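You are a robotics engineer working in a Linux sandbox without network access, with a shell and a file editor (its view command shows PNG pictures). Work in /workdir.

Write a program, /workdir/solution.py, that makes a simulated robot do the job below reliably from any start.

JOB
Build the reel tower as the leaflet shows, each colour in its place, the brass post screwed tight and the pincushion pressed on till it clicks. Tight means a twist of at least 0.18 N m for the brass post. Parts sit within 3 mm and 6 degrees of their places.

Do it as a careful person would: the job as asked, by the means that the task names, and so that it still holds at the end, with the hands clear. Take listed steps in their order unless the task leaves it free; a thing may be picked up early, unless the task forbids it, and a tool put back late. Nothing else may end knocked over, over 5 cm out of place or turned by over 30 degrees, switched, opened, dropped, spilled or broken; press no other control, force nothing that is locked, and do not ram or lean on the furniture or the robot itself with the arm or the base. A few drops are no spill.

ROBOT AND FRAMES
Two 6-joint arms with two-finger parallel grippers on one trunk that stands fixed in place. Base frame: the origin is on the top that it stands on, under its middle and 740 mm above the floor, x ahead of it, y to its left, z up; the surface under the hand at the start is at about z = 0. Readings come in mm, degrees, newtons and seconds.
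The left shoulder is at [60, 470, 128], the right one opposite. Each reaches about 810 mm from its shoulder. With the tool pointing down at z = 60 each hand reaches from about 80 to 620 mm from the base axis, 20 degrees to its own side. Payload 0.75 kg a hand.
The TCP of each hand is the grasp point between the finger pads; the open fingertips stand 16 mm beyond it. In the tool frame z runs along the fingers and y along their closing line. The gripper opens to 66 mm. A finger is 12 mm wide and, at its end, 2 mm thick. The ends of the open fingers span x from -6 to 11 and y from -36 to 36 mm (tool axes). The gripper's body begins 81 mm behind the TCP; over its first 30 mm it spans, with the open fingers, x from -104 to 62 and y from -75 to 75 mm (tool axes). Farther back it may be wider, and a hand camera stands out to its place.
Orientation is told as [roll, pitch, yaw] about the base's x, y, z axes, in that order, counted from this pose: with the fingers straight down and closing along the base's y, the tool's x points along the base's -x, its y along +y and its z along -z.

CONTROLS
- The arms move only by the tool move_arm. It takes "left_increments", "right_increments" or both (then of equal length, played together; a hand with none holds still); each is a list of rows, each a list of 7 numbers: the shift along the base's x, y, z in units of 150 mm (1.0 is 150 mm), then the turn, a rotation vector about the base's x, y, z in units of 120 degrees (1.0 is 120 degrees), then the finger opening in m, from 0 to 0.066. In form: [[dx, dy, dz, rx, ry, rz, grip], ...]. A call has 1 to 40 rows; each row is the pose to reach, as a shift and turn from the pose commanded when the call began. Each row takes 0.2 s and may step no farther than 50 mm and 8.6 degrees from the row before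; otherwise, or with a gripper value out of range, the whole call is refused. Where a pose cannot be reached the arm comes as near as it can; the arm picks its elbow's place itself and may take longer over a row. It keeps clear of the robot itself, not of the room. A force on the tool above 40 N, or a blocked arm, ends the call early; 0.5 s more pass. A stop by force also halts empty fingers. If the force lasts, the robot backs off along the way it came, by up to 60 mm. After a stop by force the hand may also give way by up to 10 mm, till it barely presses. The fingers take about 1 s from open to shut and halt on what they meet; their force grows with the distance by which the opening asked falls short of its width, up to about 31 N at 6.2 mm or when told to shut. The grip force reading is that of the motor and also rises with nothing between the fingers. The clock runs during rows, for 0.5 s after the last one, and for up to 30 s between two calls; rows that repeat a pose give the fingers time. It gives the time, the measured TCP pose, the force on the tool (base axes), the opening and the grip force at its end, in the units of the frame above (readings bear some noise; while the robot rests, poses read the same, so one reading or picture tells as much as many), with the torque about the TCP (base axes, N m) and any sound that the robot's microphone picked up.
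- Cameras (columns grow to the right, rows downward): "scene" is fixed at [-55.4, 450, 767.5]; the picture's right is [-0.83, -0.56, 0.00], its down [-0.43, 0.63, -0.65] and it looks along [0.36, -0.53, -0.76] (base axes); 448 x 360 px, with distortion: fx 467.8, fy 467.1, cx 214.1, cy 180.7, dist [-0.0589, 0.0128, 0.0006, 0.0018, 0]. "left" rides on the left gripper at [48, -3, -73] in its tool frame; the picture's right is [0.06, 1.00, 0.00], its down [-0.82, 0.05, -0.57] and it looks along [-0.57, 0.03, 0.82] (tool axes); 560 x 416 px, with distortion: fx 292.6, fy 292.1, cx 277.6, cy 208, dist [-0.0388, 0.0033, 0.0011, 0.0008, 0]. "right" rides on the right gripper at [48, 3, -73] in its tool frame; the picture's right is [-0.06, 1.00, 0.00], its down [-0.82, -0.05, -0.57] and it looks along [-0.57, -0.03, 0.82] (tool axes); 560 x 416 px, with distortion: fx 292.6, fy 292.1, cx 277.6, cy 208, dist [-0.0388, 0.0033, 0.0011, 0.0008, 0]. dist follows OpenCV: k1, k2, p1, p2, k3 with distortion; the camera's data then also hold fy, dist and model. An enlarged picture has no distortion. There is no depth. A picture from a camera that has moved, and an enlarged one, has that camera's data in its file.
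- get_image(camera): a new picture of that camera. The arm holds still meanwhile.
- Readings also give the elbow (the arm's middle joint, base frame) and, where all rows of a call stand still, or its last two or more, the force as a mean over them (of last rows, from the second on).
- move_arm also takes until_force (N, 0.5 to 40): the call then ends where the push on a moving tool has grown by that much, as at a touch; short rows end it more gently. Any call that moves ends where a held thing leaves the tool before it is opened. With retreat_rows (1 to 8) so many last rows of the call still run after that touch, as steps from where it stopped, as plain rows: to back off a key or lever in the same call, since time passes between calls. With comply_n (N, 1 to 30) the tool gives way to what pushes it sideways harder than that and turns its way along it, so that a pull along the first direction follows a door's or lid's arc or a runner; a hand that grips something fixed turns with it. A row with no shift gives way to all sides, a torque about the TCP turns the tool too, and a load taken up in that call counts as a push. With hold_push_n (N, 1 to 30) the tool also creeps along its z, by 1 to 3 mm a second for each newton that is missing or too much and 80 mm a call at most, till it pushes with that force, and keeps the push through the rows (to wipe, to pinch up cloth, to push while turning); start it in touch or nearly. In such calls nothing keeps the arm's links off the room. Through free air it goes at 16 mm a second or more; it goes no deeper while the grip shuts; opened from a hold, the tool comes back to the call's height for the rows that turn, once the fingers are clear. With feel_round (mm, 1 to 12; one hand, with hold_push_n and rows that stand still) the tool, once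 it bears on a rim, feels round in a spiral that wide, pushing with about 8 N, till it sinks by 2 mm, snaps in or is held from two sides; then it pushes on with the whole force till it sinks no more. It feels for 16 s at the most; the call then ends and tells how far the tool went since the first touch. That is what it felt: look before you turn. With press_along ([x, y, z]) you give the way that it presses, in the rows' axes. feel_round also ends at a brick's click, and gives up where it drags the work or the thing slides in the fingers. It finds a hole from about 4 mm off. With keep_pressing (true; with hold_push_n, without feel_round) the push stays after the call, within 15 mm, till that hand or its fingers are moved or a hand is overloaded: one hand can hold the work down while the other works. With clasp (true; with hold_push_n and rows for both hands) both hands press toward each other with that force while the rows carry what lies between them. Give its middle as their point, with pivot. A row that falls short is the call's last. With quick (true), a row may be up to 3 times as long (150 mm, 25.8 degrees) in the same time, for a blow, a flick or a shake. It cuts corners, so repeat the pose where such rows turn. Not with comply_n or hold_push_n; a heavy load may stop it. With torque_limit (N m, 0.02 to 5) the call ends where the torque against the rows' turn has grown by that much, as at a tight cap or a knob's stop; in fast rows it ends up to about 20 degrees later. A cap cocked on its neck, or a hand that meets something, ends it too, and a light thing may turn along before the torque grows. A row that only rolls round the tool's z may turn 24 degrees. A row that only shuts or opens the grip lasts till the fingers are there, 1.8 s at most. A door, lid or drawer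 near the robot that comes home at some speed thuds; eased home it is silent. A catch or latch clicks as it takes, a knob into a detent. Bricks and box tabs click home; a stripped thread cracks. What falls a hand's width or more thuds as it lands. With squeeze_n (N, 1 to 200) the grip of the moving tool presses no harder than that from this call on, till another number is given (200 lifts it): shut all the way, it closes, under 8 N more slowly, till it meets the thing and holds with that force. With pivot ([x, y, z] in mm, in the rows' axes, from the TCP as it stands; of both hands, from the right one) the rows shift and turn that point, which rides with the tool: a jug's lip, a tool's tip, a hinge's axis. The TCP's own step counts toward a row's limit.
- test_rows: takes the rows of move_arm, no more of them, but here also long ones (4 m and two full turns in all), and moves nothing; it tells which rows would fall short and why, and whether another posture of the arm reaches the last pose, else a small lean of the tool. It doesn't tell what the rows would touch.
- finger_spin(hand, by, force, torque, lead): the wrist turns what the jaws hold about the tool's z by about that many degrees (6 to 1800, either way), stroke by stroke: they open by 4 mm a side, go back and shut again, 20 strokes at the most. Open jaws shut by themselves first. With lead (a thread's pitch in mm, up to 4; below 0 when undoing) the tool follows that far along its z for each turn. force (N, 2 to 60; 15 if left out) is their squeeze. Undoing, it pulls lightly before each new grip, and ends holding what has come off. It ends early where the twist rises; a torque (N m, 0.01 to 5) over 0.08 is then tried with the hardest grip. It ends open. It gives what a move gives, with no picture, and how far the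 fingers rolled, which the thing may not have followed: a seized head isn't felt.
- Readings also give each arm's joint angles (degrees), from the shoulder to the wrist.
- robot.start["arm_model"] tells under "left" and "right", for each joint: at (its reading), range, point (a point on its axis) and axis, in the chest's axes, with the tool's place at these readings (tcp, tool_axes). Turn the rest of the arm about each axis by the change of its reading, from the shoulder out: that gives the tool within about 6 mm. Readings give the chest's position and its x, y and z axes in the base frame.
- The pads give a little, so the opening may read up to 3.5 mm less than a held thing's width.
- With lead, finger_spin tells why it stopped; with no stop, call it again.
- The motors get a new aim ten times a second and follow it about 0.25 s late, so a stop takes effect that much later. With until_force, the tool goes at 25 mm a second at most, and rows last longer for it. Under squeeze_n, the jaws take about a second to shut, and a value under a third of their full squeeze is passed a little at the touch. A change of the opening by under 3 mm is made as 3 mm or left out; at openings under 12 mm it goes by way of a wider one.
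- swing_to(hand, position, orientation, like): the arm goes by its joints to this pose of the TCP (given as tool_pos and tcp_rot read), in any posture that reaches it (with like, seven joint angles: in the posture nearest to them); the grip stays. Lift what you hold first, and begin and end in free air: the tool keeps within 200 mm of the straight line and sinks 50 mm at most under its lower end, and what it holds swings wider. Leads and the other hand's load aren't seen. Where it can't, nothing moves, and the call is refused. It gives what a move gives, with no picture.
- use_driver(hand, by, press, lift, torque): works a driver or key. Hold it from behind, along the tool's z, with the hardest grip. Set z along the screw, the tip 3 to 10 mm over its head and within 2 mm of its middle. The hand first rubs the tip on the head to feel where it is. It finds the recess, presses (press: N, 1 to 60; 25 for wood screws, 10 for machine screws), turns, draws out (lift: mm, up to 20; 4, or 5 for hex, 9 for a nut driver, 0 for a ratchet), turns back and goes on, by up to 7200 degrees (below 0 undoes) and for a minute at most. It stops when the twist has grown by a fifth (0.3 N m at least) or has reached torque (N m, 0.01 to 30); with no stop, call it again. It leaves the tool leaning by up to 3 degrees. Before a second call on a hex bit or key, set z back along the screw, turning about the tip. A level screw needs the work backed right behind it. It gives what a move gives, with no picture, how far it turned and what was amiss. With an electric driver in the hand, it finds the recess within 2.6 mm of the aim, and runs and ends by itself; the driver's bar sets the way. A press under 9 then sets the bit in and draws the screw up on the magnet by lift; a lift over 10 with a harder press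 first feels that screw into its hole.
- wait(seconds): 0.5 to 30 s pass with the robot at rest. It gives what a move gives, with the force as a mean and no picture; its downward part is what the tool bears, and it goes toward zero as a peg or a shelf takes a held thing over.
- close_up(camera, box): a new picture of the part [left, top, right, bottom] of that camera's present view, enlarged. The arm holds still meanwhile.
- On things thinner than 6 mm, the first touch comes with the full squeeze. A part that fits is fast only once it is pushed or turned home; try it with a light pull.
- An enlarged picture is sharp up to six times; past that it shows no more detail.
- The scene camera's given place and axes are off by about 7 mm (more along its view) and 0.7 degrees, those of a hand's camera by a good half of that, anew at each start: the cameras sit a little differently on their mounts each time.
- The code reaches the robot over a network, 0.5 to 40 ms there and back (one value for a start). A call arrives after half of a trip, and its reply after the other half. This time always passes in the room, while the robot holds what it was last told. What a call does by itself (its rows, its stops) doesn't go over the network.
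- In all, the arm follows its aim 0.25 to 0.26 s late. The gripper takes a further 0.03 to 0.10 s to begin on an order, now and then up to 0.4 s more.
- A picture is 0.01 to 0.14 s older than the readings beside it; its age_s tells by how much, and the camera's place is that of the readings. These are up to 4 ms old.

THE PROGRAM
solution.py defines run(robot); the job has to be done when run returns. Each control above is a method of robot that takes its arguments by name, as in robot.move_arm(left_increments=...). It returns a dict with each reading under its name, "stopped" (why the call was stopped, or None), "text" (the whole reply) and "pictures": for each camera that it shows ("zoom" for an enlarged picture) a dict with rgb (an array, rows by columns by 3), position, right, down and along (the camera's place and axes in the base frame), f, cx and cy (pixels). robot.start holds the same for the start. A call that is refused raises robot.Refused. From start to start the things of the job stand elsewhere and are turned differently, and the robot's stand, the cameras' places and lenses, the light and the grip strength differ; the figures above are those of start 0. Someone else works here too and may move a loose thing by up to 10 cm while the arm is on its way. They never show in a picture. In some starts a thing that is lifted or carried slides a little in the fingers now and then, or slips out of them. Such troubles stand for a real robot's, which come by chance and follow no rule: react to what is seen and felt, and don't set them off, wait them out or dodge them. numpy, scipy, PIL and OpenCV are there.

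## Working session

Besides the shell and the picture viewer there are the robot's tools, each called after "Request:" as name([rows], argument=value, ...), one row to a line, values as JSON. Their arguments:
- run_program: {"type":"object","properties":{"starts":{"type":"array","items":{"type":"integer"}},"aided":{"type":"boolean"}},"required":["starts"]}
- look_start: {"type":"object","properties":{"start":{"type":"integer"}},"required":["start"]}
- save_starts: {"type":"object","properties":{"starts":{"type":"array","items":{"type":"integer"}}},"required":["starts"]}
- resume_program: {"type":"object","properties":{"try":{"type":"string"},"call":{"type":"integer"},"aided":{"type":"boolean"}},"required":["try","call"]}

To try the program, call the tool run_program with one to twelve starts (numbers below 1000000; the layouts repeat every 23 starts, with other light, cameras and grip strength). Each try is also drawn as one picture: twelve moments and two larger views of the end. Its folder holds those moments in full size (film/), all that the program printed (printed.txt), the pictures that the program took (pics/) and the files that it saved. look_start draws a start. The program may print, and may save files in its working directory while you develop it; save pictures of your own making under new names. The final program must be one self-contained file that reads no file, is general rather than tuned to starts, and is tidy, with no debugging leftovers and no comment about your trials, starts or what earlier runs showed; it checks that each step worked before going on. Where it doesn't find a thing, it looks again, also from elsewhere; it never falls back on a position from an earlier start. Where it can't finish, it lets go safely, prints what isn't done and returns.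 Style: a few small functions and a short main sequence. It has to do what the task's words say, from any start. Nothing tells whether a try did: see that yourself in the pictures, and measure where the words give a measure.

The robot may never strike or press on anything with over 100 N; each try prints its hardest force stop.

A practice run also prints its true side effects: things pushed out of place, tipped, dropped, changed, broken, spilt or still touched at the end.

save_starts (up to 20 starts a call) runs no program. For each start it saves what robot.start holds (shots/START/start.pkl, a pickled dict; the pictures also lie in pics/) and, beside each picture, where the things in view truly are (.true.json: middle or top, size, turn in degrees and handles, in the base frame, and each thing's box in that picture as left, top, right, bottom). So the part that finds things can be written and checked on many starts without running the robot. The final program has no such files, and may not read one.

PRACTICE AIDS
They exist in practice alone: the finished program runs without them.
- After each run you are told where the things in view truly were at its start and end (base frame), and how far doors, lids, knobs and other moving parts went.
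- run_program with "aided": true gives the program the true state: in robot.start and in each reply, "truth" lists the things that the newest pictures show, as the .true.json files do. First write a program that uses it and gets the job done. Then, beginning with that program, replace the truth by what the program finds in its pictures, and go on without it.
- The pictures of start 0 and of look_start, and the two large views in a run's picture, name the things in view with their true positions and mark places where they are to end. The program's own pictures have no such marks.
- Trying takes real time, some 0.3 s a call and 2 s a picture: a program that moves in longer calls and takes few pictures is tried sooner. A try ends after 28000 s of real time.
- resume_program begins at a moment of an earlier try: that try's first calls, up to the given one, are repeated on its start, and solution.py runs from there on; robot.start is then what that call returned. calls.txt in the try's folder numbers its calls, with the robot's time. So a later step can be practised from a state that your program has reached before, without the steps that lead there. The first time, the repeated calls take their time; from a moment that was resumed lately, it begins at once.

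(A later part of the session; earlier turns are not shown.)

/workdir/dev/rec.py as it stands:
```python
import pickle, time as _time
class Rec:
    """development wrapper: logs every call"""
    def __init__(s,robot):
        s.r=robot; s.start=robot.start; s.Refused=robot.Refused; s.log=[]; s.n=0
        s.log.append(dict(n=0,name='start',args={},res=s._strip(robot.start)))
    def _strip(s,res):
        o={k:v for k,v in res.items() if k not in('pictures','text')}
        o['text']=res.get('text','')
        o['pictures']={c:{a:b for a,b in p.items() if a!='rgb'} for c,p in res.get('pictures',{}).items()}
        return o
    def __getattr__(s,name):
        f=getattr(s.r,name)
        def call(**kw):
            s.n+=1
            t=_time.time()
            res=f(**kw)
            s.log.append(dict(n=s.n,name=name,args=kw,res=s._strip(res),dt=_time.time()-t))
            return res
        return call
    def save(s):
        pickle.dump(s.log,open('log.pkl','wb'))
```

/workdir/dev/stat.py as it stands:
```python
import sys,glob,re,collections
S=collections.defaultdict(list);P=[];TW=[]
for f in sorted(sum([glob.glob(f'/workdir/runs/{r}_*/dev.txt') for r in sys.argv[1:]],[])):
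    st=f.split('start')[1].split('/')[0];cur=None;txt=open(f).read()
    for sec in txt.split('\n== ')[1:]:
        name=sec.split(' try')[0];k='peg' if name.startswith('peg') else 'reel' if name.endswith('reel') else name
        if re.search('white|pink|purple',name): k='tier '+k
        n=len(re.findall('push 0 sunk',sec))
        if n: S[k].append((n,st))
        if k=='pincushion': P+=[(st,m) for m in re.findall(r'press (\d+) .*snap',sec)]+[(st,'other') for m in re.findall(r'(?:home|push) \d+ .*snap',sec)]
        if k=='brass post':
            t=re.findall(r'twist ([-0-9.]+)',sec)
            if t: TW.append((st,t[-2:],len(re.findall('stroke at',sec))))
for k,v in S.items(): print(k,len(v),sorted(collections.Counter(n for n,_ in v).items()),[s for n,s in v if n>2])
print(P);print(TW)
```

Request:
run_program(starts=[21,24,23,25,30,32,39,45,28,34,36,37])

```text
start 21: the program ran to its end; ended at 997 s after 746 calls; force stops 0; side effects: none; picture: runs/027_start21/film.png
truly, at the start (base frame, mm): reel peg middle [255.0, 200.0, 40.0], turned -90.0 degrees; silk reel middle [418.0, -177.0, 31.0], turned -42.0 degrees; reel peg middle [255.0, 152.0, 40.0], turned -90.0 degrees; silk reel middle [203.0, -241.0, 31.0], turned -83.0 degrees; reel peg middle [255.0, 104.0, 40.0], turned -90.0 degrees; silk reel middle [399.0, -462.0, 31.0], turned -89.0 degrees; reel peg middle [255.0, 56.0, 40.0], turned -90.0 degrees; silk reel middle [275.0, -335.0, 31.0], turned -80.0 degrees; reel peg middle [310.0, 200.0, 40.0], turned -90.0 degrees; silk reel middle [242.0, -285.0, 31.0], turned -70.0 degrees; reel peg middle [310.0, 152.0, 40.0], turned -90.0 degrees; silk reel middle [490.0, -385.0, 31.0], turned -173.0 degrees; reel peg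 middle [310.0, 104.0, 40.0], turned -90.0 degrees; silk reel middle [206.0, -481.0, 31.0], turned 172.0 degrees; reel peg middle [310.0, 56.0, 40.0], turned -90.0 degrees; silk reel middle [481.0, -213.0, 31.0], turned 137.0 degrees
truly, at the end (base frame, mm): reel peg middle [321.0, -56.0, 50.0], turned -92.0 degrees; silk reel middle [246.0, -80.0, 55.0], turned -14.0 degrees; reel peg middle [367.0, -120.0, 50.0], turned -123.0 degrees; silk reel middle [321.0, -56.0, 55.0], turned -84.0 degrees; silk reel middle [367.0, -120.0, 55.0], turned -45.0 degrees; reel peg middle [338.0, -121.0, 142.0], turned 12.0 degrees; silk reel middle [321.0, -183.0, 55.0], turned -21.0 degrees; silk reel middle [246.0, -160.0, 55.0], turned -104.0 degrees; reel peg middle [246.0, -159.0, 50.0], turned 3.0 degrees; silk reel middle [283.0, -87.0, 144.0], turned -146.0 degrees; reel peg middle [283.0, -87.0, 142.0], turned -91.0 degrees; silk reel middle [338.0, -120.0, 144.0], turned 168.0 degrees; reel peg middle [282.0, -151.0, 142.0], turned -87.0 degrees; silk reel middle [282.0, -151.0, 144.0], turned 164.0 degrees; tower column middle [301.0, -120.0, 78.0], turned -90.0 degrees; upper tier middle [296.0, -128.0, 115.0], turned 149.0 degrees
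Trying again: no hand can get at the column.
The tower is built.

start 24: the program ran to its end; ended at 920 s after 680 calls; force stops 0; side effects: none; picture: runs/027_start24/film.png
truly, at the start (base frame, mm): reel peg middle [255.0, 300.0, 40.0], turned -90.0 degrees; silk reel middle [495.0, -46.0, 31.0], turned -34.0 degrees; reel peg middle [255.0, 252.0, 40.0], turned -90.0 degrees; silk reel middle [275.0, -458.0, 13.0], turned -177.0 degrees; reel peg middle [255.0, 204.0, 40.0], turned -90.0 degrees; silk reel middle [450.0, -296.0, 31.0], turned 123.0 degrees; reel peg middle [255.0, 156.0, 40.0], turned -90.0 degrees; silk reel middle [240.0, 122.0, 31.0], turned 64.0 degrees; reel peg middle [310.0, 300.0, 40.0], turned -90.0 degrees; silk reel middle [192.0, -406.0, 31.0], turned 66.0 degrees; reel peg middle [310.0, 252.0, 40.0], turned -90.0 degrees; silk reel middle [315.0, -286.0, 31.0], turned -90.0 degrees; reel peg middle [310.0, 204.0, 40.0], turned -90.0 degrees; silk reel middle [243.0, -276.0, 31.0], turned -23.0 degrees; reel peg middle [310.0, 156.0, 40.0], turned -90.0 degrees; silk reel middle [299.0, 100.0, 31.0], turned -38.0 degrees
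truly, at the end (base frame, mm): reel peg middle [321.0, 44.0, 50.0], turned -103.0 degrees; silk reel middle [246.0, 19.0, 55.0], turned -1.0 degrees; reel peg middle [367.0, -20.0, 50.0], turned -78.0 degrees; silk reel middle [321.0, 45.0, 55.0], turned 30.0 degrees; silk reel middle [367.0, -21.0, 55.0], turned 153.0 degrees; reel peg middle [337.0, -21.0, 142.0], turned -19.0 degrees; silk reel middle [321.0, -83.0, 55.0], turned 66.0 degrees; silk reel middle [246.0, -58.0, 55.0], turned 141.0 degrees; silk reel middle [283.0, 13.0, 144.0], turned -1.0 degrees; reel peg middle [283.0, 13.0, 142.0], turned -134.0 degrees; silk reel middle [337.0, -21.0, 144.0], turned -70.0 degrees; reel peg middle [280.0, -50.0, 142.0], turned -92.0 degrees; silk reel middle [280.0, -50.0, 144.0], turned -82.0 degrees; tower column middle [300.0, -20.0, 78.0], turned 149.0 degrees; upper tier middle [295.0, -28.0, 115.0], turned 147.0 degrees; brass post middle [300.0, -20.0, 152.0], turned 90.0 degrees
The tower is built.

start 23: the program ran to its end; ended at 953 s after 691 calls; force stops 0; side effects: none; picture: runs/027_start23/film.png
truly, at the start (base frame, mm): reel peg middle [255.0, 200.0, 40.0], turned -90.0 degrees; silk reel middle [428.0, -194.0, 31.0], turned -130.0 degrees; reel peg middle [255.0, 152.0, 40.0], turned -90.0 degrees; silk reel middle [136.0, -147.0, 13.0], turned -88.0 degrees; reel peg middle [255.0, 104.0, 40.0], turned -90.0 degrees; silk reel middle [483.0, -383.0, 31.0], turned 60.0 degrees; reel peg middle [255.0, 56.0, 40.0], turned -90.0 degrees; silk reel middle [189.0, 34.0, 31.0], turned 8.0 degrees; reel peg middle [310.0, 200.0, 40.0], turned -90.0 degrees; silk reel middle [190.0, -312.0, 31.0], turned -91.0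 degrees; reel peg middle [310.0, 152.0, 40.0], turned -90.0 degrees; silk reel middle [356.0, -478.0, 31.0], turned 115.0 degrees; reel peg middle [310.0, 104.0, 40.0], turned -90.0 degrees; silk reel middle [253.0, -505.0, 31.0], turned -154.0 degrees; reel peg middle [310.0, 56.0, 40.0], turned -90.0 degrees; silk reel middle [427.0, -338.0, 31.0], turned -175.0 degrees
truly, at the end (base frame, mm): silk reel middle [246.0, -79.0, 55.0], turned -130.0 degrees; reel peg middle [367.0, -119.0, 50.0], turned -124.0 degrees; silk reel middle [321.0, -55.0, 55.0], turned 30.0 degrees; reel peg middle [321.0, -183.0, 50.0], turned -124.0 degrees; silk reel middle [368.0, -119.0, 55.0], turned 120.0 degrees; reel peg middle [337.0, -120.0, 142.0], turned 25.0 degrees; silk reel middle [321.0, -183.0, 55.0], turned -32.0 degrees; silk reel middle [246.0, -158.0, 55.0], turned -151.0 degrees; reel peg middle [246.0, -158.0, 50.0], turned 11.0 degrees; silk reel middle [283.0, -86.0, 144.0], turned -127.0 degrees; reel peg middle [283.0, -86.0, 142.0], turned -106.0 degrees; silk reel middle [338.0, -120.0, 144.0], turned -140.0 degrees; silk reel middle [281.0, -150.0, 144.0], turned -131.0 degrees; tower column middle [300.0, -119.0, 78.0], turned 29.0 degrees; upper tier middle [295.0, -127.0, 115.0], turned 148.0 degrees; brass post middle [300.0, -119.0, 152.0], turned 117.0 degrees
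The tower is built.

start 25: the program ran to its end; ended at 1809 s after 1282 calls; force stops 0; side effects: none; picture: runs/027_start25/film.png
truly, at the start (base frame, mm): reel peg middle [255.0, 200.0, 40.0], turned -90.0 degrees; silk reel middle [285.0, -3.0, 31.0], turned 35.0 degrees; reel peg middle [255.0, 152.0, 40.0], turned -90.0 degrees; reel peg middle [255.0, 104.0, 40.0], turned -90.0 degrees; silk reel middle [385.0, -482.0, 31.0], turned -14.0 degrees; reel peg middle [255.0, 56.0, 40.0], turned -90.0 degrees; reel peg middle [310.0, 200.0, 40.0], turned -90.0 degrees; silk reel middle [217.0, -438.0, 31.0], turned -172.0 degrees; reel peg middle [310.0, 152.0, 40.0], turned -90.0 degrees; silk reel middle [418.0, -390.0, 31.0], turned 55.0 degrees; reel peg middle [310.0, 104.0, 40.0], turned -90.0 degrees; silk reel middle [220.0, -502.0, 31.0], turned 28.0 degrees; reel peg middle [310.0, 56.0, 40.0], turned -90.0 degrees; silk reel middle [470.0, -282.0, 31.0], turned -18.0 degrees; tower column middle [417.0, -72.0, 67.0], turned -2.0 degrees; upper tier middle [311.0, 279.0, 14.0], turned 78.0 degrees
truly, at the end (base frame, mm): reel peg middle [321.0, -56.0, 50.0], turned -93.0 degrees; silk reel middle [246.0, -79.0, 55.0], turned 18.0 degrees; reel peg middle [367.0, -120.0, 50.0], turned -124.0 degrees; silk reel middle [322.0, -56.0, 55.0], turned 120.0 degrees; reel peg middle [321.0, -183.0, 50.0], turned -124.0 degrees; silk reel middle [368.0, -120.0, 55.0], turned 31.0 degrees; reel peg middle [337.0, -119.0, 142.0], turned 14.0 degrees; silk reel middle [322.0, -183.0, 55.0], turned -60.0 degrees; silk reel middle [246.0, -159.0, 55.0], turned -128.0 degrees; reel peg middle [246.0, -159.0, 50.0], turned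 9.0 degrees; silk reel middle [282.0, -86.0, 144.0], turned 158.0 degrees; reel peg middle [282.0, -87.0, 142.0], turned -94.0 degrees; silk reel middle [338.0, -119.0, 144.0], turned 41.0 degrees; reel peg middle [282.0, -151.0, 142.0], turned -99.0 degrees; silk reel middle [282.0, -151.0, 144.0], turned 10.0 degrees; tower column middle [300.0, -119.0, 78.0], turned 31.0 degrees
Trying again: the peg for the red reel does not go in.
Trying again: the peg for the red reel is not to be found.
Trying again: the peg for the red reel is not where it was.
Trying again: the brass post is not where it was.
The tower is built.

start 30: the program ran to its end; ended at 898 s after 668 calls; force stops 0; side effects: none; picture: runs/027_start30/film.png
truly, at the start (base frame, mm): reel peg middle [255.0, 250.0, 40.0], turned -90.0 degrees; silk reel middle [332.0, -259.0, 31.0], turned -99.0 degrees; reel peg middle [255.0, 202.0, 40.0], turned -90.0 degrees; silk reel middle [176.0, -27.0, 31.0], turned 150.0 degrees; reel peg middle [255.0, 154.0, 40.0], turned -90.0 degrees; silk reel middle [299.0, -484.0, 13.0], turned -2.0 degrees; reel peg middle [255.0, 106.0, 40.0], turned -90.0 degrees; silk reel middle [197.0, -289.0, 31.0], turned 28.0 degrees; reel peg middle [310.0, 250.0, 40.0], turned -90.0 degrees; silk reel middle [178.0, -224.0, 31.0], turned -145.0 degrees; reel peg middle [310.0, 202.0, 40.0], turned -90.0 degrees; silk reel middle [441.0, -410.0, 31.0], turned -175.0 degrees; reel peg middle [310.0, 154.0, 40.0], turned -90.0 degrees; silk reel middle [162.0, -145.0, 22.0], turned -87.0 degrees; reel peg middle [310.0, 106.0, 40.0], turned -90.0 degrees; silk reel middle [433.0, -57.0, 31.0], turned 124.0 degrees
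truly, at the end (base frame, mm): silk reel middle [246.0, -30.0, 55.0], turned -85.0 degrees; reel peg middle [367.0, -70.0, 50.0], turned -109.0 degrees; silk reel middle [320.0, -5.0, 55.0], turned 179.0 degrees; reel peg middle [321.0, -133.0, 50.0], turned -105.0 degrees; silk reel middle [367.0, -69.0, 55.0], turned 179.0 degrees; reel peg middle [337.0, -70.0, 142.0], turned -2.0 degrees; silk reel middle [320.0, -133.0, 55.0], turned 27.0 degrees; silk reel middle [247.0, -109.0, 55.0], turned -146.0 degrees; reel peg middle [246.0, -109.0, 50.0], turned -79.0 degrees; silk reel middle [282.0, -37.0, 144.0], turned -72.0 degrees; reel peg middle [282.0, -37.0, 142.0], turned -89.0 degrees; silk reel middle [337.0, -69.0, 144.0], turned -164.0 degrees; silk reel middle [282.0, -101.0, 144.0], turned 33.0 degrees; tower column middle [300.0, -69.0, 78.0], turned 150.0 degrees; upper tier middle [296.0, -78.0, 115.0], turned 150.0 degrees; brass post middle [300.0, -69.0, 152.0], turned 116.0 degrees
Trying again: the yellow reel cannot be lined up with its seat.
The tower is built.

start 32: the program ran to its end; ended at 950 s after 674 calls; force stops 0; side effects: none; picture: runs/027_start32/film.png
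truly, at the start (base frame, mm): reel peg middle [255.0, 300.0, 40.0], turned -90.0 degrees; silk reel middle [486.0, -217.0, 31.0], turned 179.0 degrees; reel peg middle [255.0, 252.0, 40.0], turned -90.0 degrees; silk reel middle [221.0, -301.0, 31.0], turned -173.0 degrees; reel peg middle [255.0, 204.0, 40.0], turned -90.0 degrees; silk reel middle [333.0, -424.0, 22.0], turned 177.0 degrees; reel peg middle [255.0, 156.0, 40.0], turned -90.0 degrees; silk reel middle [244.0, 106.0, 31.0], turned 45.0 degrees; reel peg middle [310.0, 300.0, 40.0], turned -90.0 degrees; silk reel middle [128.0, -302.0, 13.0], turned -95.0 degrees; reel peg middle [310.0, 252.0, 40.0], turned -90.0 degrees; silk reel middle [489.0, -301.0, 31.0], turned 131.0 degrees; reel peg middle [310.0, 204.0, 40.0], turned -90.0 degrees; silk reel middle [192.0, -370.0, 31.0], turned 77.0 degrees; reel peg middle [310.0, 156.0, 40.0], turned -90.0 degrees; silk reel middle [420.0, -33.0, 31.0], turned 46.0 degrees
truly, at the end (base frame, mm): silk reel middle [246.0, 20.0, 55.0], turned 149.0 degrees; reel peg middle [367.0, -20.0, 50.0], turned -90.0 degrees; silk reel middle [321.0, 45.0, 55.0], turned -159.0 degrees; reel peg middle [321.0, -84.0, 50.0], turned 133.0 degrees; silk reel middle [367.0, -20.0, 55.0], turned -138.0 degrees; reel peg middle [337.0, -21.0, 142.0], turned -31.0 degrees; silk reel middle [321.0, -84.0, 55.0], turned 30.0 degrees; silk reel middle [245.0, -59.0, 55.0], turned 165.0 degrees; reel peg middle [246.0, -59.0, 50.0], turned -121.0 degrees; silk reel middle [283.0, 13.0, 144.0], turned -135.0 degrees; reel peg middle [283.0, 13.0, 142.0], turned -106.0 degrees; silk reel middle [337.0, -21.0, 144.0], turned -179.0 degrees; reel peg middle [281.0,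 -51.0, 142.0], turned -89.0 degrees; silk reel middle [281.0, -51.0, 144.0], turned -30.0 degrees; tower column middle [300.0, -20.0, 78.0], turned 150.0 degrees; upper tier middle [295.0, -28.0, 115.0], turned 149.0 degrees
The tower is built.

start 39: the program ran to its end; ended at 978 s after 783 calls; force stops 0; side effects: none; picture: runs/027_start39/film.png
truly, at the start (base frame, mm): reel peg middle [255.0, 200.0, 40.0], turned -90.0 degrees; silk reel middle [458.0, -12.0, 31.0], turned 136.0 degrees; reel peg middle [255.0, 152.0, 40.0], turned -90.0 degrees; silk reel middle [215.0, -377.0, 31.0], turned -29.0 degrees; reel peg middle [255.0, 104.0, 40.0], turned -90.0 degrees; silk reel middle [355.0, -544.0, 13.0], turned 180.0 degrees; reel peg middle [255.0, 56.0, 40.0], turned -90.0 degrees; silk reel middle [146.0, -73.0, 22.0], turned 20.0 degrees; reel peg middle [310.0, 200.0, 40.0], turned -90.0 degrees; silk reel middle [162.0, -185.0, 22.0], turned -17.0 degrees; reel peg middle [310.0, 152.0, 40.0], turned -90.0 degrees; silk reel middle [332.0, -348.0, 31.0], turned 54.0 degrees; reel peg middle [310.0, 104.0, 40.0], turned -90.0 degrees; silk reel middle [42.0, -227.0, 22.0], turned -123.0 degrees; reel peg middle [310.0, 56.0, 40.0], turned -90.0 degrees; silk reel middle [480.0, -296.0, 31.0], turned 67.0 degrees
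truly, at the end (base frame, mm): silk reel middle [246.0, -81.0, 55.0], turned 151.0 degrees; reel peg middle [367.0, -120.0, 50.0], turned -124.0 degrees; silk reel middle [321.0, -57.0, 55.0], turned 1.0 degrees; reel peg middle [321.0, -183.0, 50.0], turned -122.0 degrees; silk reel middle [368.0, -120.0, 55.0], turned 163.0 degrees; reel peg middle [337.0, -120.0, 142.0], turned 13.0 degrees; silk reel middle [321.0, -183.0, 55.0], turned -10.0 degrees; silk reel middle [247.0, -159.0, 55.0], turned -32.0 degrees; reel peg middle [246.0, -159.0, 50.0], turned 18.0 degrees; silk reel middle [283.0, -87.0, 144.0], turned 144.0 degrees; reel peg middle [283.0, -87.0, 142.0], turned -110.0 degrees; silk reel middle [337.0, -121.0, 144.0], turned 146.0 degrees; silk reel middle [281.0, -150.0, 144.0], turned 99.0 degrees; tower column middle [300.0, -120.0, 78.0], turned -91.0 degrees; upper tier middle [295.0, -128.0, 115.0], turned 149.0 degrees; brass post middle [300.0, -120.0, 152.0], turned 104.0 degrees
Trying again: the yellow reel cannot be lined up with its seat.
The tower is built.

start 45: the program ran to its end; ended at 916 s after 687 calls; force stops 0; side effects: none; picture: runs/027_start45/film.png
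truly, at the start (base frame, mm): reel peg middle [255.0, 200.0, 40.0], turned -90.0 degrees; silk reel middle [483.0, -52.0, 31.0], turned 60.0 degrees; reel peg middle [255.0, 152.0, 40.0], turned -90.0 degrees; silk reel middle [177.0, -163.0, 31.0], turned -150.0 degrees; reel peg middle [255.0, 104.0, 40.0], turned -90.0 degrees; silk reel middle [323.0, -549.0, 13.0], turned -4.0 degrees; reel peg middle [255.0, 56.0, 40.0], turned -90.0 degrees; silk reel middle [217.0, -439.0, 31.0], turned 72.0 degrees; reel peg middle [310.0, 200.0, 40.0], turned -90.0 degrees; silk reel middle [140.0, -173.0, 13.0], turned 90.0 degrees; reel peg middle [310.0, 152.0, 40.0], turned -90.0 degrees; silk reel middle [481.0, -415.0, 31.0], turned 24.0 degrees; reel peg middle [310.0, 104.0, 40.0], turned -90.0 degrees; silk reel middle [265.0, -426.0, 31.0], turned -136.0 degrees; reel peg middle [310.0, 56.0, 40.0], turned -90.0 degrees; silk reel middle [483.0, -215.0, 31.0], turned 92.0 degrees
truly, at the end (base frame, mm): reel peg middle [321.0, -56.0, 50.0], turned -107.0 degrees; silk reel middle [246.0, -79.0, 55.0], turned 74.0 degrees; reel peg middle [367.0, -120.0, 50.0], turned -121.0 degrees; silk reel middle [322.0, -56.0, 55.0], turned -121.0 degrees; silk reel middle [367.0, -119.0, 55.0], turned -53.0 degrees; reel peg middle [337.0, -121.0, 142.0], turned 30.0 degrees; silk reel middle [321.0, -183.0, 55.0], turned 101.0 degrees; silk reel middle [246.0, -158.0, 55.0], turned -167.0 degrees; reel peg middle [246.0, -159.0, 50.0], turned -171.0 degrees; silk reel middle [283.0, -86.0, 144.0], turned 174.0 degrees; reel peg middle [283.0, -87.0, 142.0], turned -107.0 degrees; silk reel middle [337.0, -121.0, 144.0], turned -152.0 degrees; reel peg middle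 [281.0, -151.0, 142.0], turned -88.0 degrees; silk reel middle [281.0, -151.0, 144.0], turned 122.0 degrees; tower column middle [300.0, -119.0, 78.0], turned 29.0 degrees; upper tier middle [295.0, -128.0, 115.0], turned 148.0 degrees
Trying again: the right hand cannot reach there.
Trying again: the yellow reel cannot be lined up with its seat.
Trying again: the yellow reel is not where it was.
The tower is built.

start 28: the program ran to its end; ended at 1183 s after 877 calls; force stops 0; side effects: none; picture: runs/027_start28/film.png
truly, at the start (base frame, mm): reel peg middle [255.0, 200.0, 40.0], turned -90.0 degrees; silk reel middle [427.0, -233.0, 31.0], turned 34.0 degrees; reel peg middle [255.0, 152.0, 40.0], turned -90.0 degrees; silk reel middle [203.0, -483.0, 31.0], turned 75.0 degrees; reel peg middle [255.0, 104.0, 40.0], turned -90.0 degrees; silk reel middle [372.0, -546.0, 13.0], turned 2.0 degrees; reel peg middle [255.0, 56.0, 40.0], turned -90.0 degrees; silk reel middle [161.0, -323.0, 22.0], turned 165.0 degrees; reel peg middle [310.0, 200.0, 40.0], turned -90.0 degrees; silk reel middle [136.0, -232.0, 13.0], turned -85.0 degrees; reel peg middle [310.0, 152.0, 40.0], turned -90.0 degrees; silk reel middle [403.0, -429.0, 31.0], turned -159.0 degrees; reel peg middle [310.0, 104.0, 40.0], turned -90.0 degrees; silk reel middle [259.0, -502.0, 31.0], turned -178.0 degrees; reel peg middle [310.0, 56.0, 40.0], turned -90.0 degrees; silk reel middle [490.0, -247.0, 31.0], turned -16.0 degrees
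truly, at the end (base frame, mm): reel peg middle [321.0, -56.0, 50.0], turned -101.0 degrees; silk reel middle [245.0, -81.0, 55.0], turned 63.0 degrees; reel peg middle [367.0, -120.0, 50.0], turned -124.0 degrees; silk reel middle [322.0, -57.0, 55.0], turned 135.0 degrees; silk reel middle [368.0, -120.0, 55.0], turned 15.0 degrees; reel peg middle [337.0, -121.0, 142.0], turned 25.0 degrees; silk reel middle [321.0, -183.0, 55.0], turned 164.0 degrees; reel peg middle [246.0, -80.0, 50.0], turned -100.0 degrees; silk reel middle [247.0, -159.0, 55.0], turned -15.0 degrees; reel peg middle [246.0, -159.0, 50.0], turned 11.0 degrees; silk reel middle [282.0, -87.0, 144.0], turned -41.0 degrees; reel peg middle [282.0, -87.0, 142.0], turned -109.0 degrees; silk reel middle [336.0, -121.0, 144.0], turned -165.0 degrees; reel peg middle [281.0, -151.0, 142.0], turned -91.0 degrees; silk reel middle [281.0, -151.0, 144.0], turned 13.0 degrees; tower column middle [300.0, -119.0, 78.0], turned 29.0 degrees
Trying again: the column does not go in.
The tower is built.

start 34: the program ran to its end; ended at 916 s after 680 calls; force stops 0; side effects: none; picture: runs/027_start34/film.png
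truly, at the start (base frame, mm): reel peg middle [255.0, 300.0, 40.0], turned -90.0 degrees; silk reel middle [495.0, -139.0, 31.0], turned 44.0 degrees; reel peg middle [255.0, 252.0, 40.0], turned -90.0 degrees; silk reel middle [181.0, -107.0, 31.0], turned -22.0 degrees; reel peg middle [255.0, 204.0, 40.0], turned -90.0 degrees; silk reel middle [369.0, -438.0, 13.0], turned 177.0 degrees; reel peg middle [255.0, 156.0, 40.0], turned -90.0 degrees; silk reel middle [235.0, -288.0, 31.0], turned -14.0 degrees; reel peg middle [310.0, 300.0, 40.0], turned -90.0 degrees; silk reel middle [186.0, -369.0, 31.0], turned -82.0 degrees; reel peg middle [310.0, 252.0, 40.0], turned -90.0 degrees; silk reel middle [397.0, -330.0, 31.0], turned 91.0 degrees; reel peg middle [310.0, 204.0, 40.0], turned -90.0 degrees; silk reel middle [213.0, -216.0, 31.0], turned 33.0 degrees; reel peg middle [310.0, 156.0, 40.0], turned -90.0 degrees; silk reel middle [317.0, 119.0, 31.0], turned -75.0 degrees
truly, at the end (base frame, mm): silk reel middle [245.0, 19.0, 55.0], turned 30.0 degrees; reel peg middle [367.0, -20.0, 50.0], turned -97.0 degrees; silk reel middle [320.0, 44.0, 55.0], turned -8.0 degrees; reel peg middle [321.0, -84.0, 50.0], turned 31.0 degrees; silk reel middle [368.0, -20.0, 55.0], turned 94.0 degrees; reel peg middle [336.0, -22.0, 142.0], turned 92.0 degrees; silk reel middle [321.0, -83.0, 55.0], turned 1.0 degrees; silk reel middle [246.0, -59.0, 55.0], turned -52.0 degrees; silk reel middle [284.0, 13.0, 144.0], turned -164.0 degrees; reel peg middle [283.0, 13.0, 142.0], turned -105.0 degrees; silk reel middle [336.0, -22.0, 144.0], turned -27.0 degrees; silk reel middle [279.0, -51.0, 144.0], turned -120.0 degrees; tower column middle [300.0, -20.0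, 78.0], turned -92.0 degrees; upper tier middle [309.0, -20.0, 115.0], turned -94.0 degrees; brass post middle [300.0, -20.0, 152.0], turned -85.0 degrees; tower pincushion middle [300.0, -20.0, 190.0], turned 36.0 degrees
Trying again: the tier is not where it was.
The tower is built.

start 36: the program ran to its end; ended at 1027 s after 760 calls; force stops 0; side effects: none; picture: runs/027_start36/film.png
truly, at the start (base frame, mm): reel peg middle [255.0, 200.0, 40.0], turned -90.0 degrees; silk reel middle [492.0, -145.0, 31.0], turned -63.0 degrees; reel peg middle [255.0, 152.0, 40.0], turned -90.0 degrees; silk reel middle [221.0, -503.0, 31.0], turned 82.0 degrees; silk reel middle [386.0, -549.0, 13.0], turned 1.0 degrees; reel peg middle [310.0, 200.0, 40.0], turned -90.0 degrees; silk reel middle [193.0, -266.0, 31.0], turned -12.0 degrees; reel peg middle [310.0, 152.0, 40.0], turned -90.0 degrees; silk reel middle [358.0, -441.0, 31.0], turned 155.0 degrees; reel peg middle [310.0, 104.0, 40.0], turned -90.0 degrees; silk reel middle [162.0, -124.0, 22.0], turned 5.0 degrees; reel peg middle [310.0, 56.0, 40.0], turned -90.0 degrees; silk reel middle [461.0, -339.0, 31.0], turned 97.0 degrees; tower column middle [423.0, -261.0, 67.0], turned 104.0 degrees; upper tier middle [414.0, 223.0, 16.0], turned -28.0 degrees; brass post middle [468.0, -45.0, 22.0], turned 139.0 degrees
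truly, at the end (base frame, mm): reel peg middle [321.0, -56.0, 50.0], turned -89.0 degrees; silk reel middle [245.0, -81.0, 55.0], turned -94.0 degrees; reel peg middle [367.0, -120.0, 50.0], turned -123.0 degrees; silk reel middle [321.0, -56.0, 55.0], turned 20.0 degrees; reel peg middle [320.0, -184.0, 50.0], turned -123.0 degrees; silk reel middle [368.0, -120.0, 55.0], turned -5.0 degrees; reel peg middle [337.0, -121.0, 142.0], turned 30.0 degrees; silk reel middle [320.0, -185.0, 55.0], turned -75.0 degrees; reel peg middle [246.0, -81.0, 50.0], turned -101.0 degrees; silk reel middle [245.0, -159.0, 55.0], turned -14.0 degrees; reel peg middle [246.0, -159.0, 50.0], turned 12.0 degrees; silk reel middle [282.0, -87.0, 144.0], turned -101.0 degrees; reel peg middle [283.0, -87.0, 142.0], turned -109.0 degrees; silk reel middle [338.0, -122.0, 144.0], turned -56.0 degrees; reel peg middle [281.0, -151.0, 142.0], turned -94.0 degrees; silk reel middle [281.0, -151.0, 144.0], turned 139.0 degrees
Trying again: the green reel is not where it was.
The tower is built.

start 37: the program ran to its end; ended at 998 s after 740 calls; force stops 0; side effects: none; picture: runs/027_start37/film.png
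truly, at the start (base frame, mm): reel peg middle [255.0, 200.0, 40.0], turned -90.0 degrees; silk reel middle [366.0, -296.0, 31.0], turned -24.0 degrees; reel peg middle [255.0, 152.0, 40.0], turned -90.0 degrees; silk reel middle [227.0, -461.0, 31.0], turned 78.0 degrees; reel peg middle [255.0, 104.0, 40.0], turned -90.0 degrees; silk reel middle [317.0, -495.0, 31.0], turned -143.0 degrees; reel peg middle [255.0, 56.0, 40.0], turned -90.0 degrees; silk reel middle [32.0, -176.0, 22.0], turned -145.0 degrees; reel peg middle [310.0, 200.0, 40.0], turned -90.0 degrees; silk reel middle [223.0, -243.0, 31.0], turned 109.0 degrees; reel peg middle [310.0, 152.0, 40.0], turned -90.0 degrees; silk reel middle [385.0, -363.0, 31.0], turned 73.0 degrees; reel peg middle [310.0, 104.0, 40.0], turned -90.0 degrees; silk reel middle [209.0, -309.0, 31.0], turned 50.0 degrees; reel peg middle [310.0, 56.0, 40.0], turned -90.0 degrees; silk reel middle [436.0, -74.0, 31.0], turned 28.0 degrees
truly, at the end (base frame, mm): reel peg middle [321.0, -56.0, 50.0], turned -104.0 degrees; silk reel middle [246.0, -80.0, 55.0], turned 7.0 degrees; reel peg middle [367.0, -120.0, 50.0], turned -101.0 degrees; silk reel middle [321.0, -55.0, 55.0], turned 139.0 degrees; silk reel middle [367.0, -120.0, 55.0], turned -97.0 degrees; reel peg middle [337.0, -120.0, 142.0], turned 17.0 degrees; silk reel middle [321.0, -184.0, 55.0], turned 171.0 degrees; silk reel middle [246.0, -160.0, 55.0], turned 124.0 degrees; silk reel middle [282.0, -87.0, 144.0], turned 179.0 degrees; reel peg middle [282.0, -87.0, 142.0], turned -87.0 degrees; silk reel middle [337.0, -119.0, 144.0], turned 6.0 degrees; reel peg middle [281.0, -151.0, 142.0], turned -86.0 degrees; silk reel middle [281.0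, -150.0, 144.0], turned 59.0 degrees; tower column middle [300.0, -120.0, 78.0], turned 149.0 degrees; upper tier middle [296.0, -128.0, 115.0], turned 149.0 degrees; brass post middle [300.0, -120.0, 152.0], turned 153.0 degrees
The tower is built.
```

```bash
cd /workdir; ls runs/027_start34/film/ runs/027_start34 | head -40; python dev/stat.py 027; cat shots/0/*.true.json 2>/dev/null | head -c 1200; ls shots/0 shots/0/pics
```

```text
runs/027_start34:
calls.txt
ck111.pkl
ck138.pkl
ck160.pkl
ck180.pkl
ck202.pkl
ck225.pkl
ck246.pkl
ck269.pkl
ck289.pkl
ck311.pkl
ck333.pkl
ck339.pkl
ck364.pkl
ck408.pkl
ck431.pkl
ck515.pkl
ck539.pkl
ck564.pkl
ck585.pkl
ck605.pkl
ck629.pkl
ck650.pkl
ck77.pkl
dev.txt
film
film.png
fits.pkl
follows.pkl
log.pkl
pics
printed.txt
solution.py
v001.jpg
v002.jpg
v003.jpg
v004.jpg
v005.jpg
v006.jpg
peg 62 [(1, 46), (2, 8), (3, 5), (4, 1), (5, 1), (7, 1)] ['21', '23', '25', '28', '36', '37', '37', '37']
reel 60 [(1, 60)] []
column 13 [(1, 11), (2, 1), (6, 1)] ['28']
tier 12 [(1, 11), (3, 1)] ['25']
brass post 12 [(1, 11), (2, 1)] []
tier peg 36 [(1, 35), (2, 1)] []
tier reel 36 [(1, 36)] []
pincushion 12 [(1, 11), (2, 1)] []
[('21', '20'), ('23', '25'), ('24', '20'), ('25', '25'), ('28', '25'), ('30', '25'), ('32', '20'), ('34', '20'), ('36', '25'), ('37', '20'), ('39', '25'), ('45', '20')]
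[('21', ['0.31', '0.33'], 6), ('23', ['0.28', '0.32'], 6), ('24', ['0.3', '0.31'], 6), ('25', ['0.28', '0.31'], 6), ('28', ['0.26', '0.35'], 6), ('30', ['0.28', '0.32'], 6), ('32', ['0.3', '0.29'], 6), ('34', ['0.29', '0.33'], 6), ('36', ['0.25', '0.33'], 6), ('37', ['0.3', '0.34'], 6), ('39', ['0.29', '0.3'], 6), ('45', ['0.26', '0.32'], 6)]
shots/0:
pics
start.pkl

shots/0/pics:
000_left.json
000_left.png
000_left.true.json
000_right.json
000_right.png
000_right.true.json
000_scene.json
000_scene.png
000_scene.true.json
```

View /workdir/runs/027_start34/film.png

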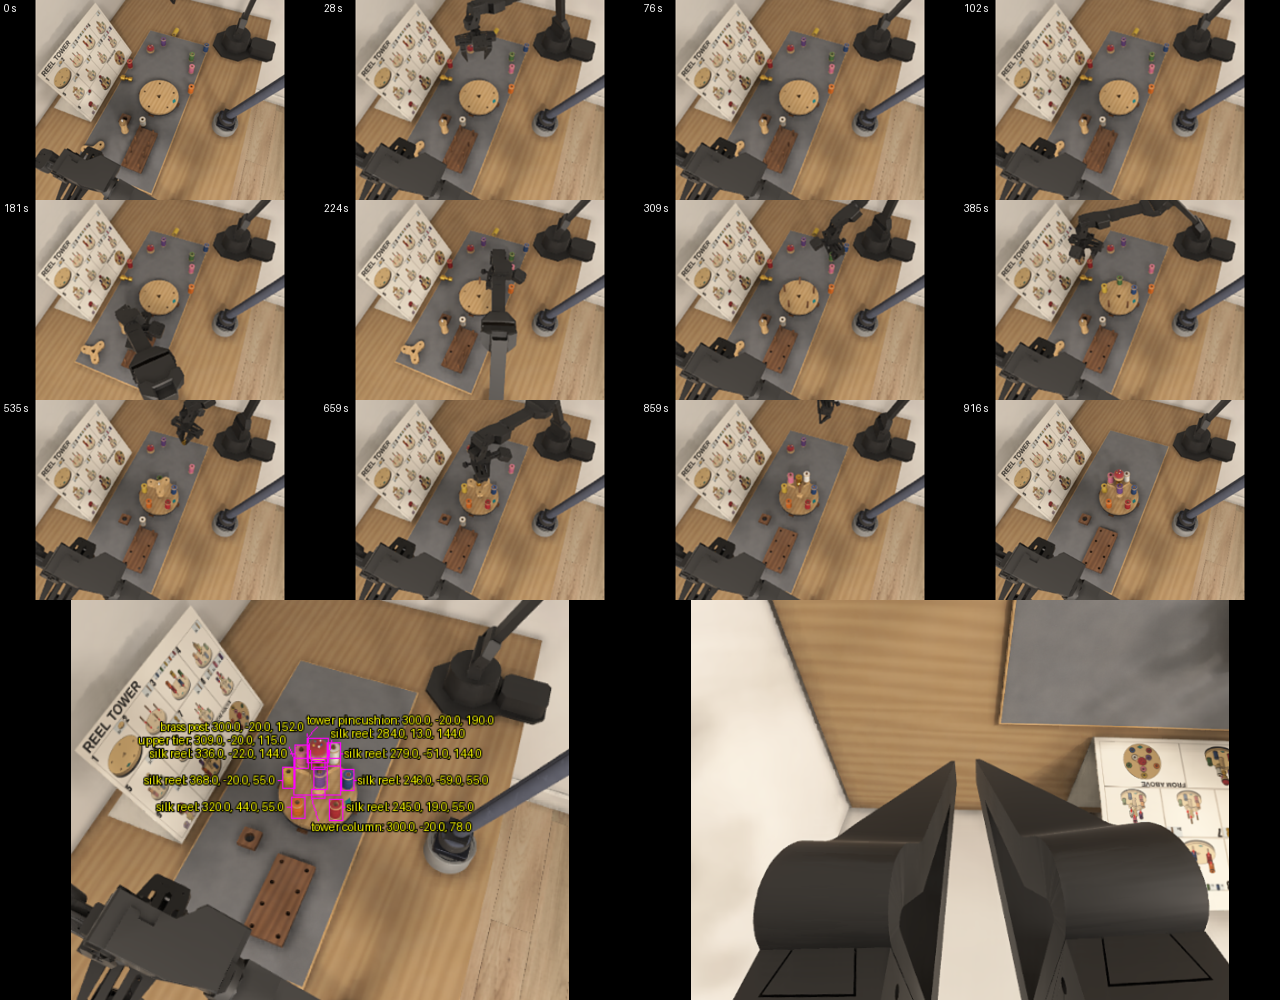

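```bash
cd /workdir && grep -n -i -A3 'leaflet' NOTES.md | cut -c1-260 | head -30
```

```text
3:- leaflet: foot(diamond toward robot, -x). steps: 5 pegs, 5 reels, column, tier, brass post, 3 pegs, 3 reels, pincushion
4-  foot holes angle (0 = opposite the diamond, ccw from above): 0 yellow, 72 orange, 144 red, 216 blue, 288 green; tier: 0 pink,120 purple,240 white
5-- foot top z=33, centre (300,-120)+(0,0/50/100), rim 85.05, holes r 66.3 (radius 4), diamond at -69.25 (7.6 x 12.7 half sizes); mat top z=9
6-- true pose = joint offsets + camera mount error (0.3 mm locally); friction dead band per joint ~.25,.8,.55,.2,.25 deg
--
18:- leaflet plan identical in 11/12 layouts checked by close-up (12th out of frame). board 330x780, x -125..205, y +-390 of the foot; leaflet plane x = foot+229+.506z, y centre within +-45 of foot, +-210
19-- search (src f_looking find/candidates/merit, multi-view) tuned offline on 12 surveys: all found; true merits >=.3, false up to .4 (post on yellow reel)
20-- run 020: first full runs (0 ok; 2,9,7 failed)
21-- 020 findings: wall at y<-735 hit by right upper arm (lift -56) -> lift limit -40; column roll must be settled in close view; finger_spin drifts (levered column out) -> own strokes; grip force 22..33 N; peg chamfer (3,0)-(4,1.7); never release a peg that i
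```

```bash
cd /workdir; ls; cat build.sh; wc -l src/*.py
```

```text
__pycache__
bak
build.sh
dev
m.py
montage.py
pics
runs
shots
solution.py
src
start0
#!/bin/bash
# usage: build.sh extra.py...   (development build)
cat src/[a-y]_*.py dev/rec.py "$@" > solution.py
python3 -m py_compile solution.py
   96 src/a_geometry.py
  309 src/b_shapes.py
  157 src/c_camera.py
  156 src/c_search.py
  295 src/d_arm.py
  250 src/e_bench.py
  225 src/f_looking.py
  229 src/g_handling.py
  194 src/h_main.py
 1911 total
```

```bash
cd /workdir; ls runs | tail -30; grep TROUBLE runs/027_*/dev.txt | cut -c1-220
```

```text
022_start4
022_start5
022_start8
023_start1
023_start10
023_start12
023_start15
023_start17
023_start18
023_start19
023_start21
023_start3
023_start4
023_start6
023_start8
024_start1
025_start1
026_start1
027_start21
027_start23
027_start24
027_start25
027_start28
027_start30
027_start32
027_start34
027_start36
027_start37
027_start39
027_start45
runs/027_start21/dev.txt:TROUBLE no hand can get at the column
runs/027_start25/dev.txt:TROUBLE the peg for the red reel does not go in
runs/027_start25/dev.txt:TROUBLE the peg for the red reel is not to be found
runs/027_start25/dev.txt:TROUBLE the peg for the red reel is not where it was
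runs/027_start25/dev.txt:TROUBLE the brass post is not where it was
runs/027_start28/dev.txt:TROUBLE the column does not go in
runs/027_start30/dev.txt:TROUBLE the yellow reel cannot be lined up with its seat
runs/027_start34/dev.txt:TROUBLE the tier is not where it was
runs/027_start36/dev.txt:TROUBLE the green reel is not where it was
runs/027_start39/dev.txt:TROUBLE the yellow reel cannot be lined up with its seat
runs/027_start45/dev.txt:TROUBLE the right hand cannot reach there
runs/027_start45/dev.txt:TROUBLE the yellow reel cannot be lined up with its seat
runs/027_start45/dev.txt:TROUBLE the yellow reel is not where it was
```

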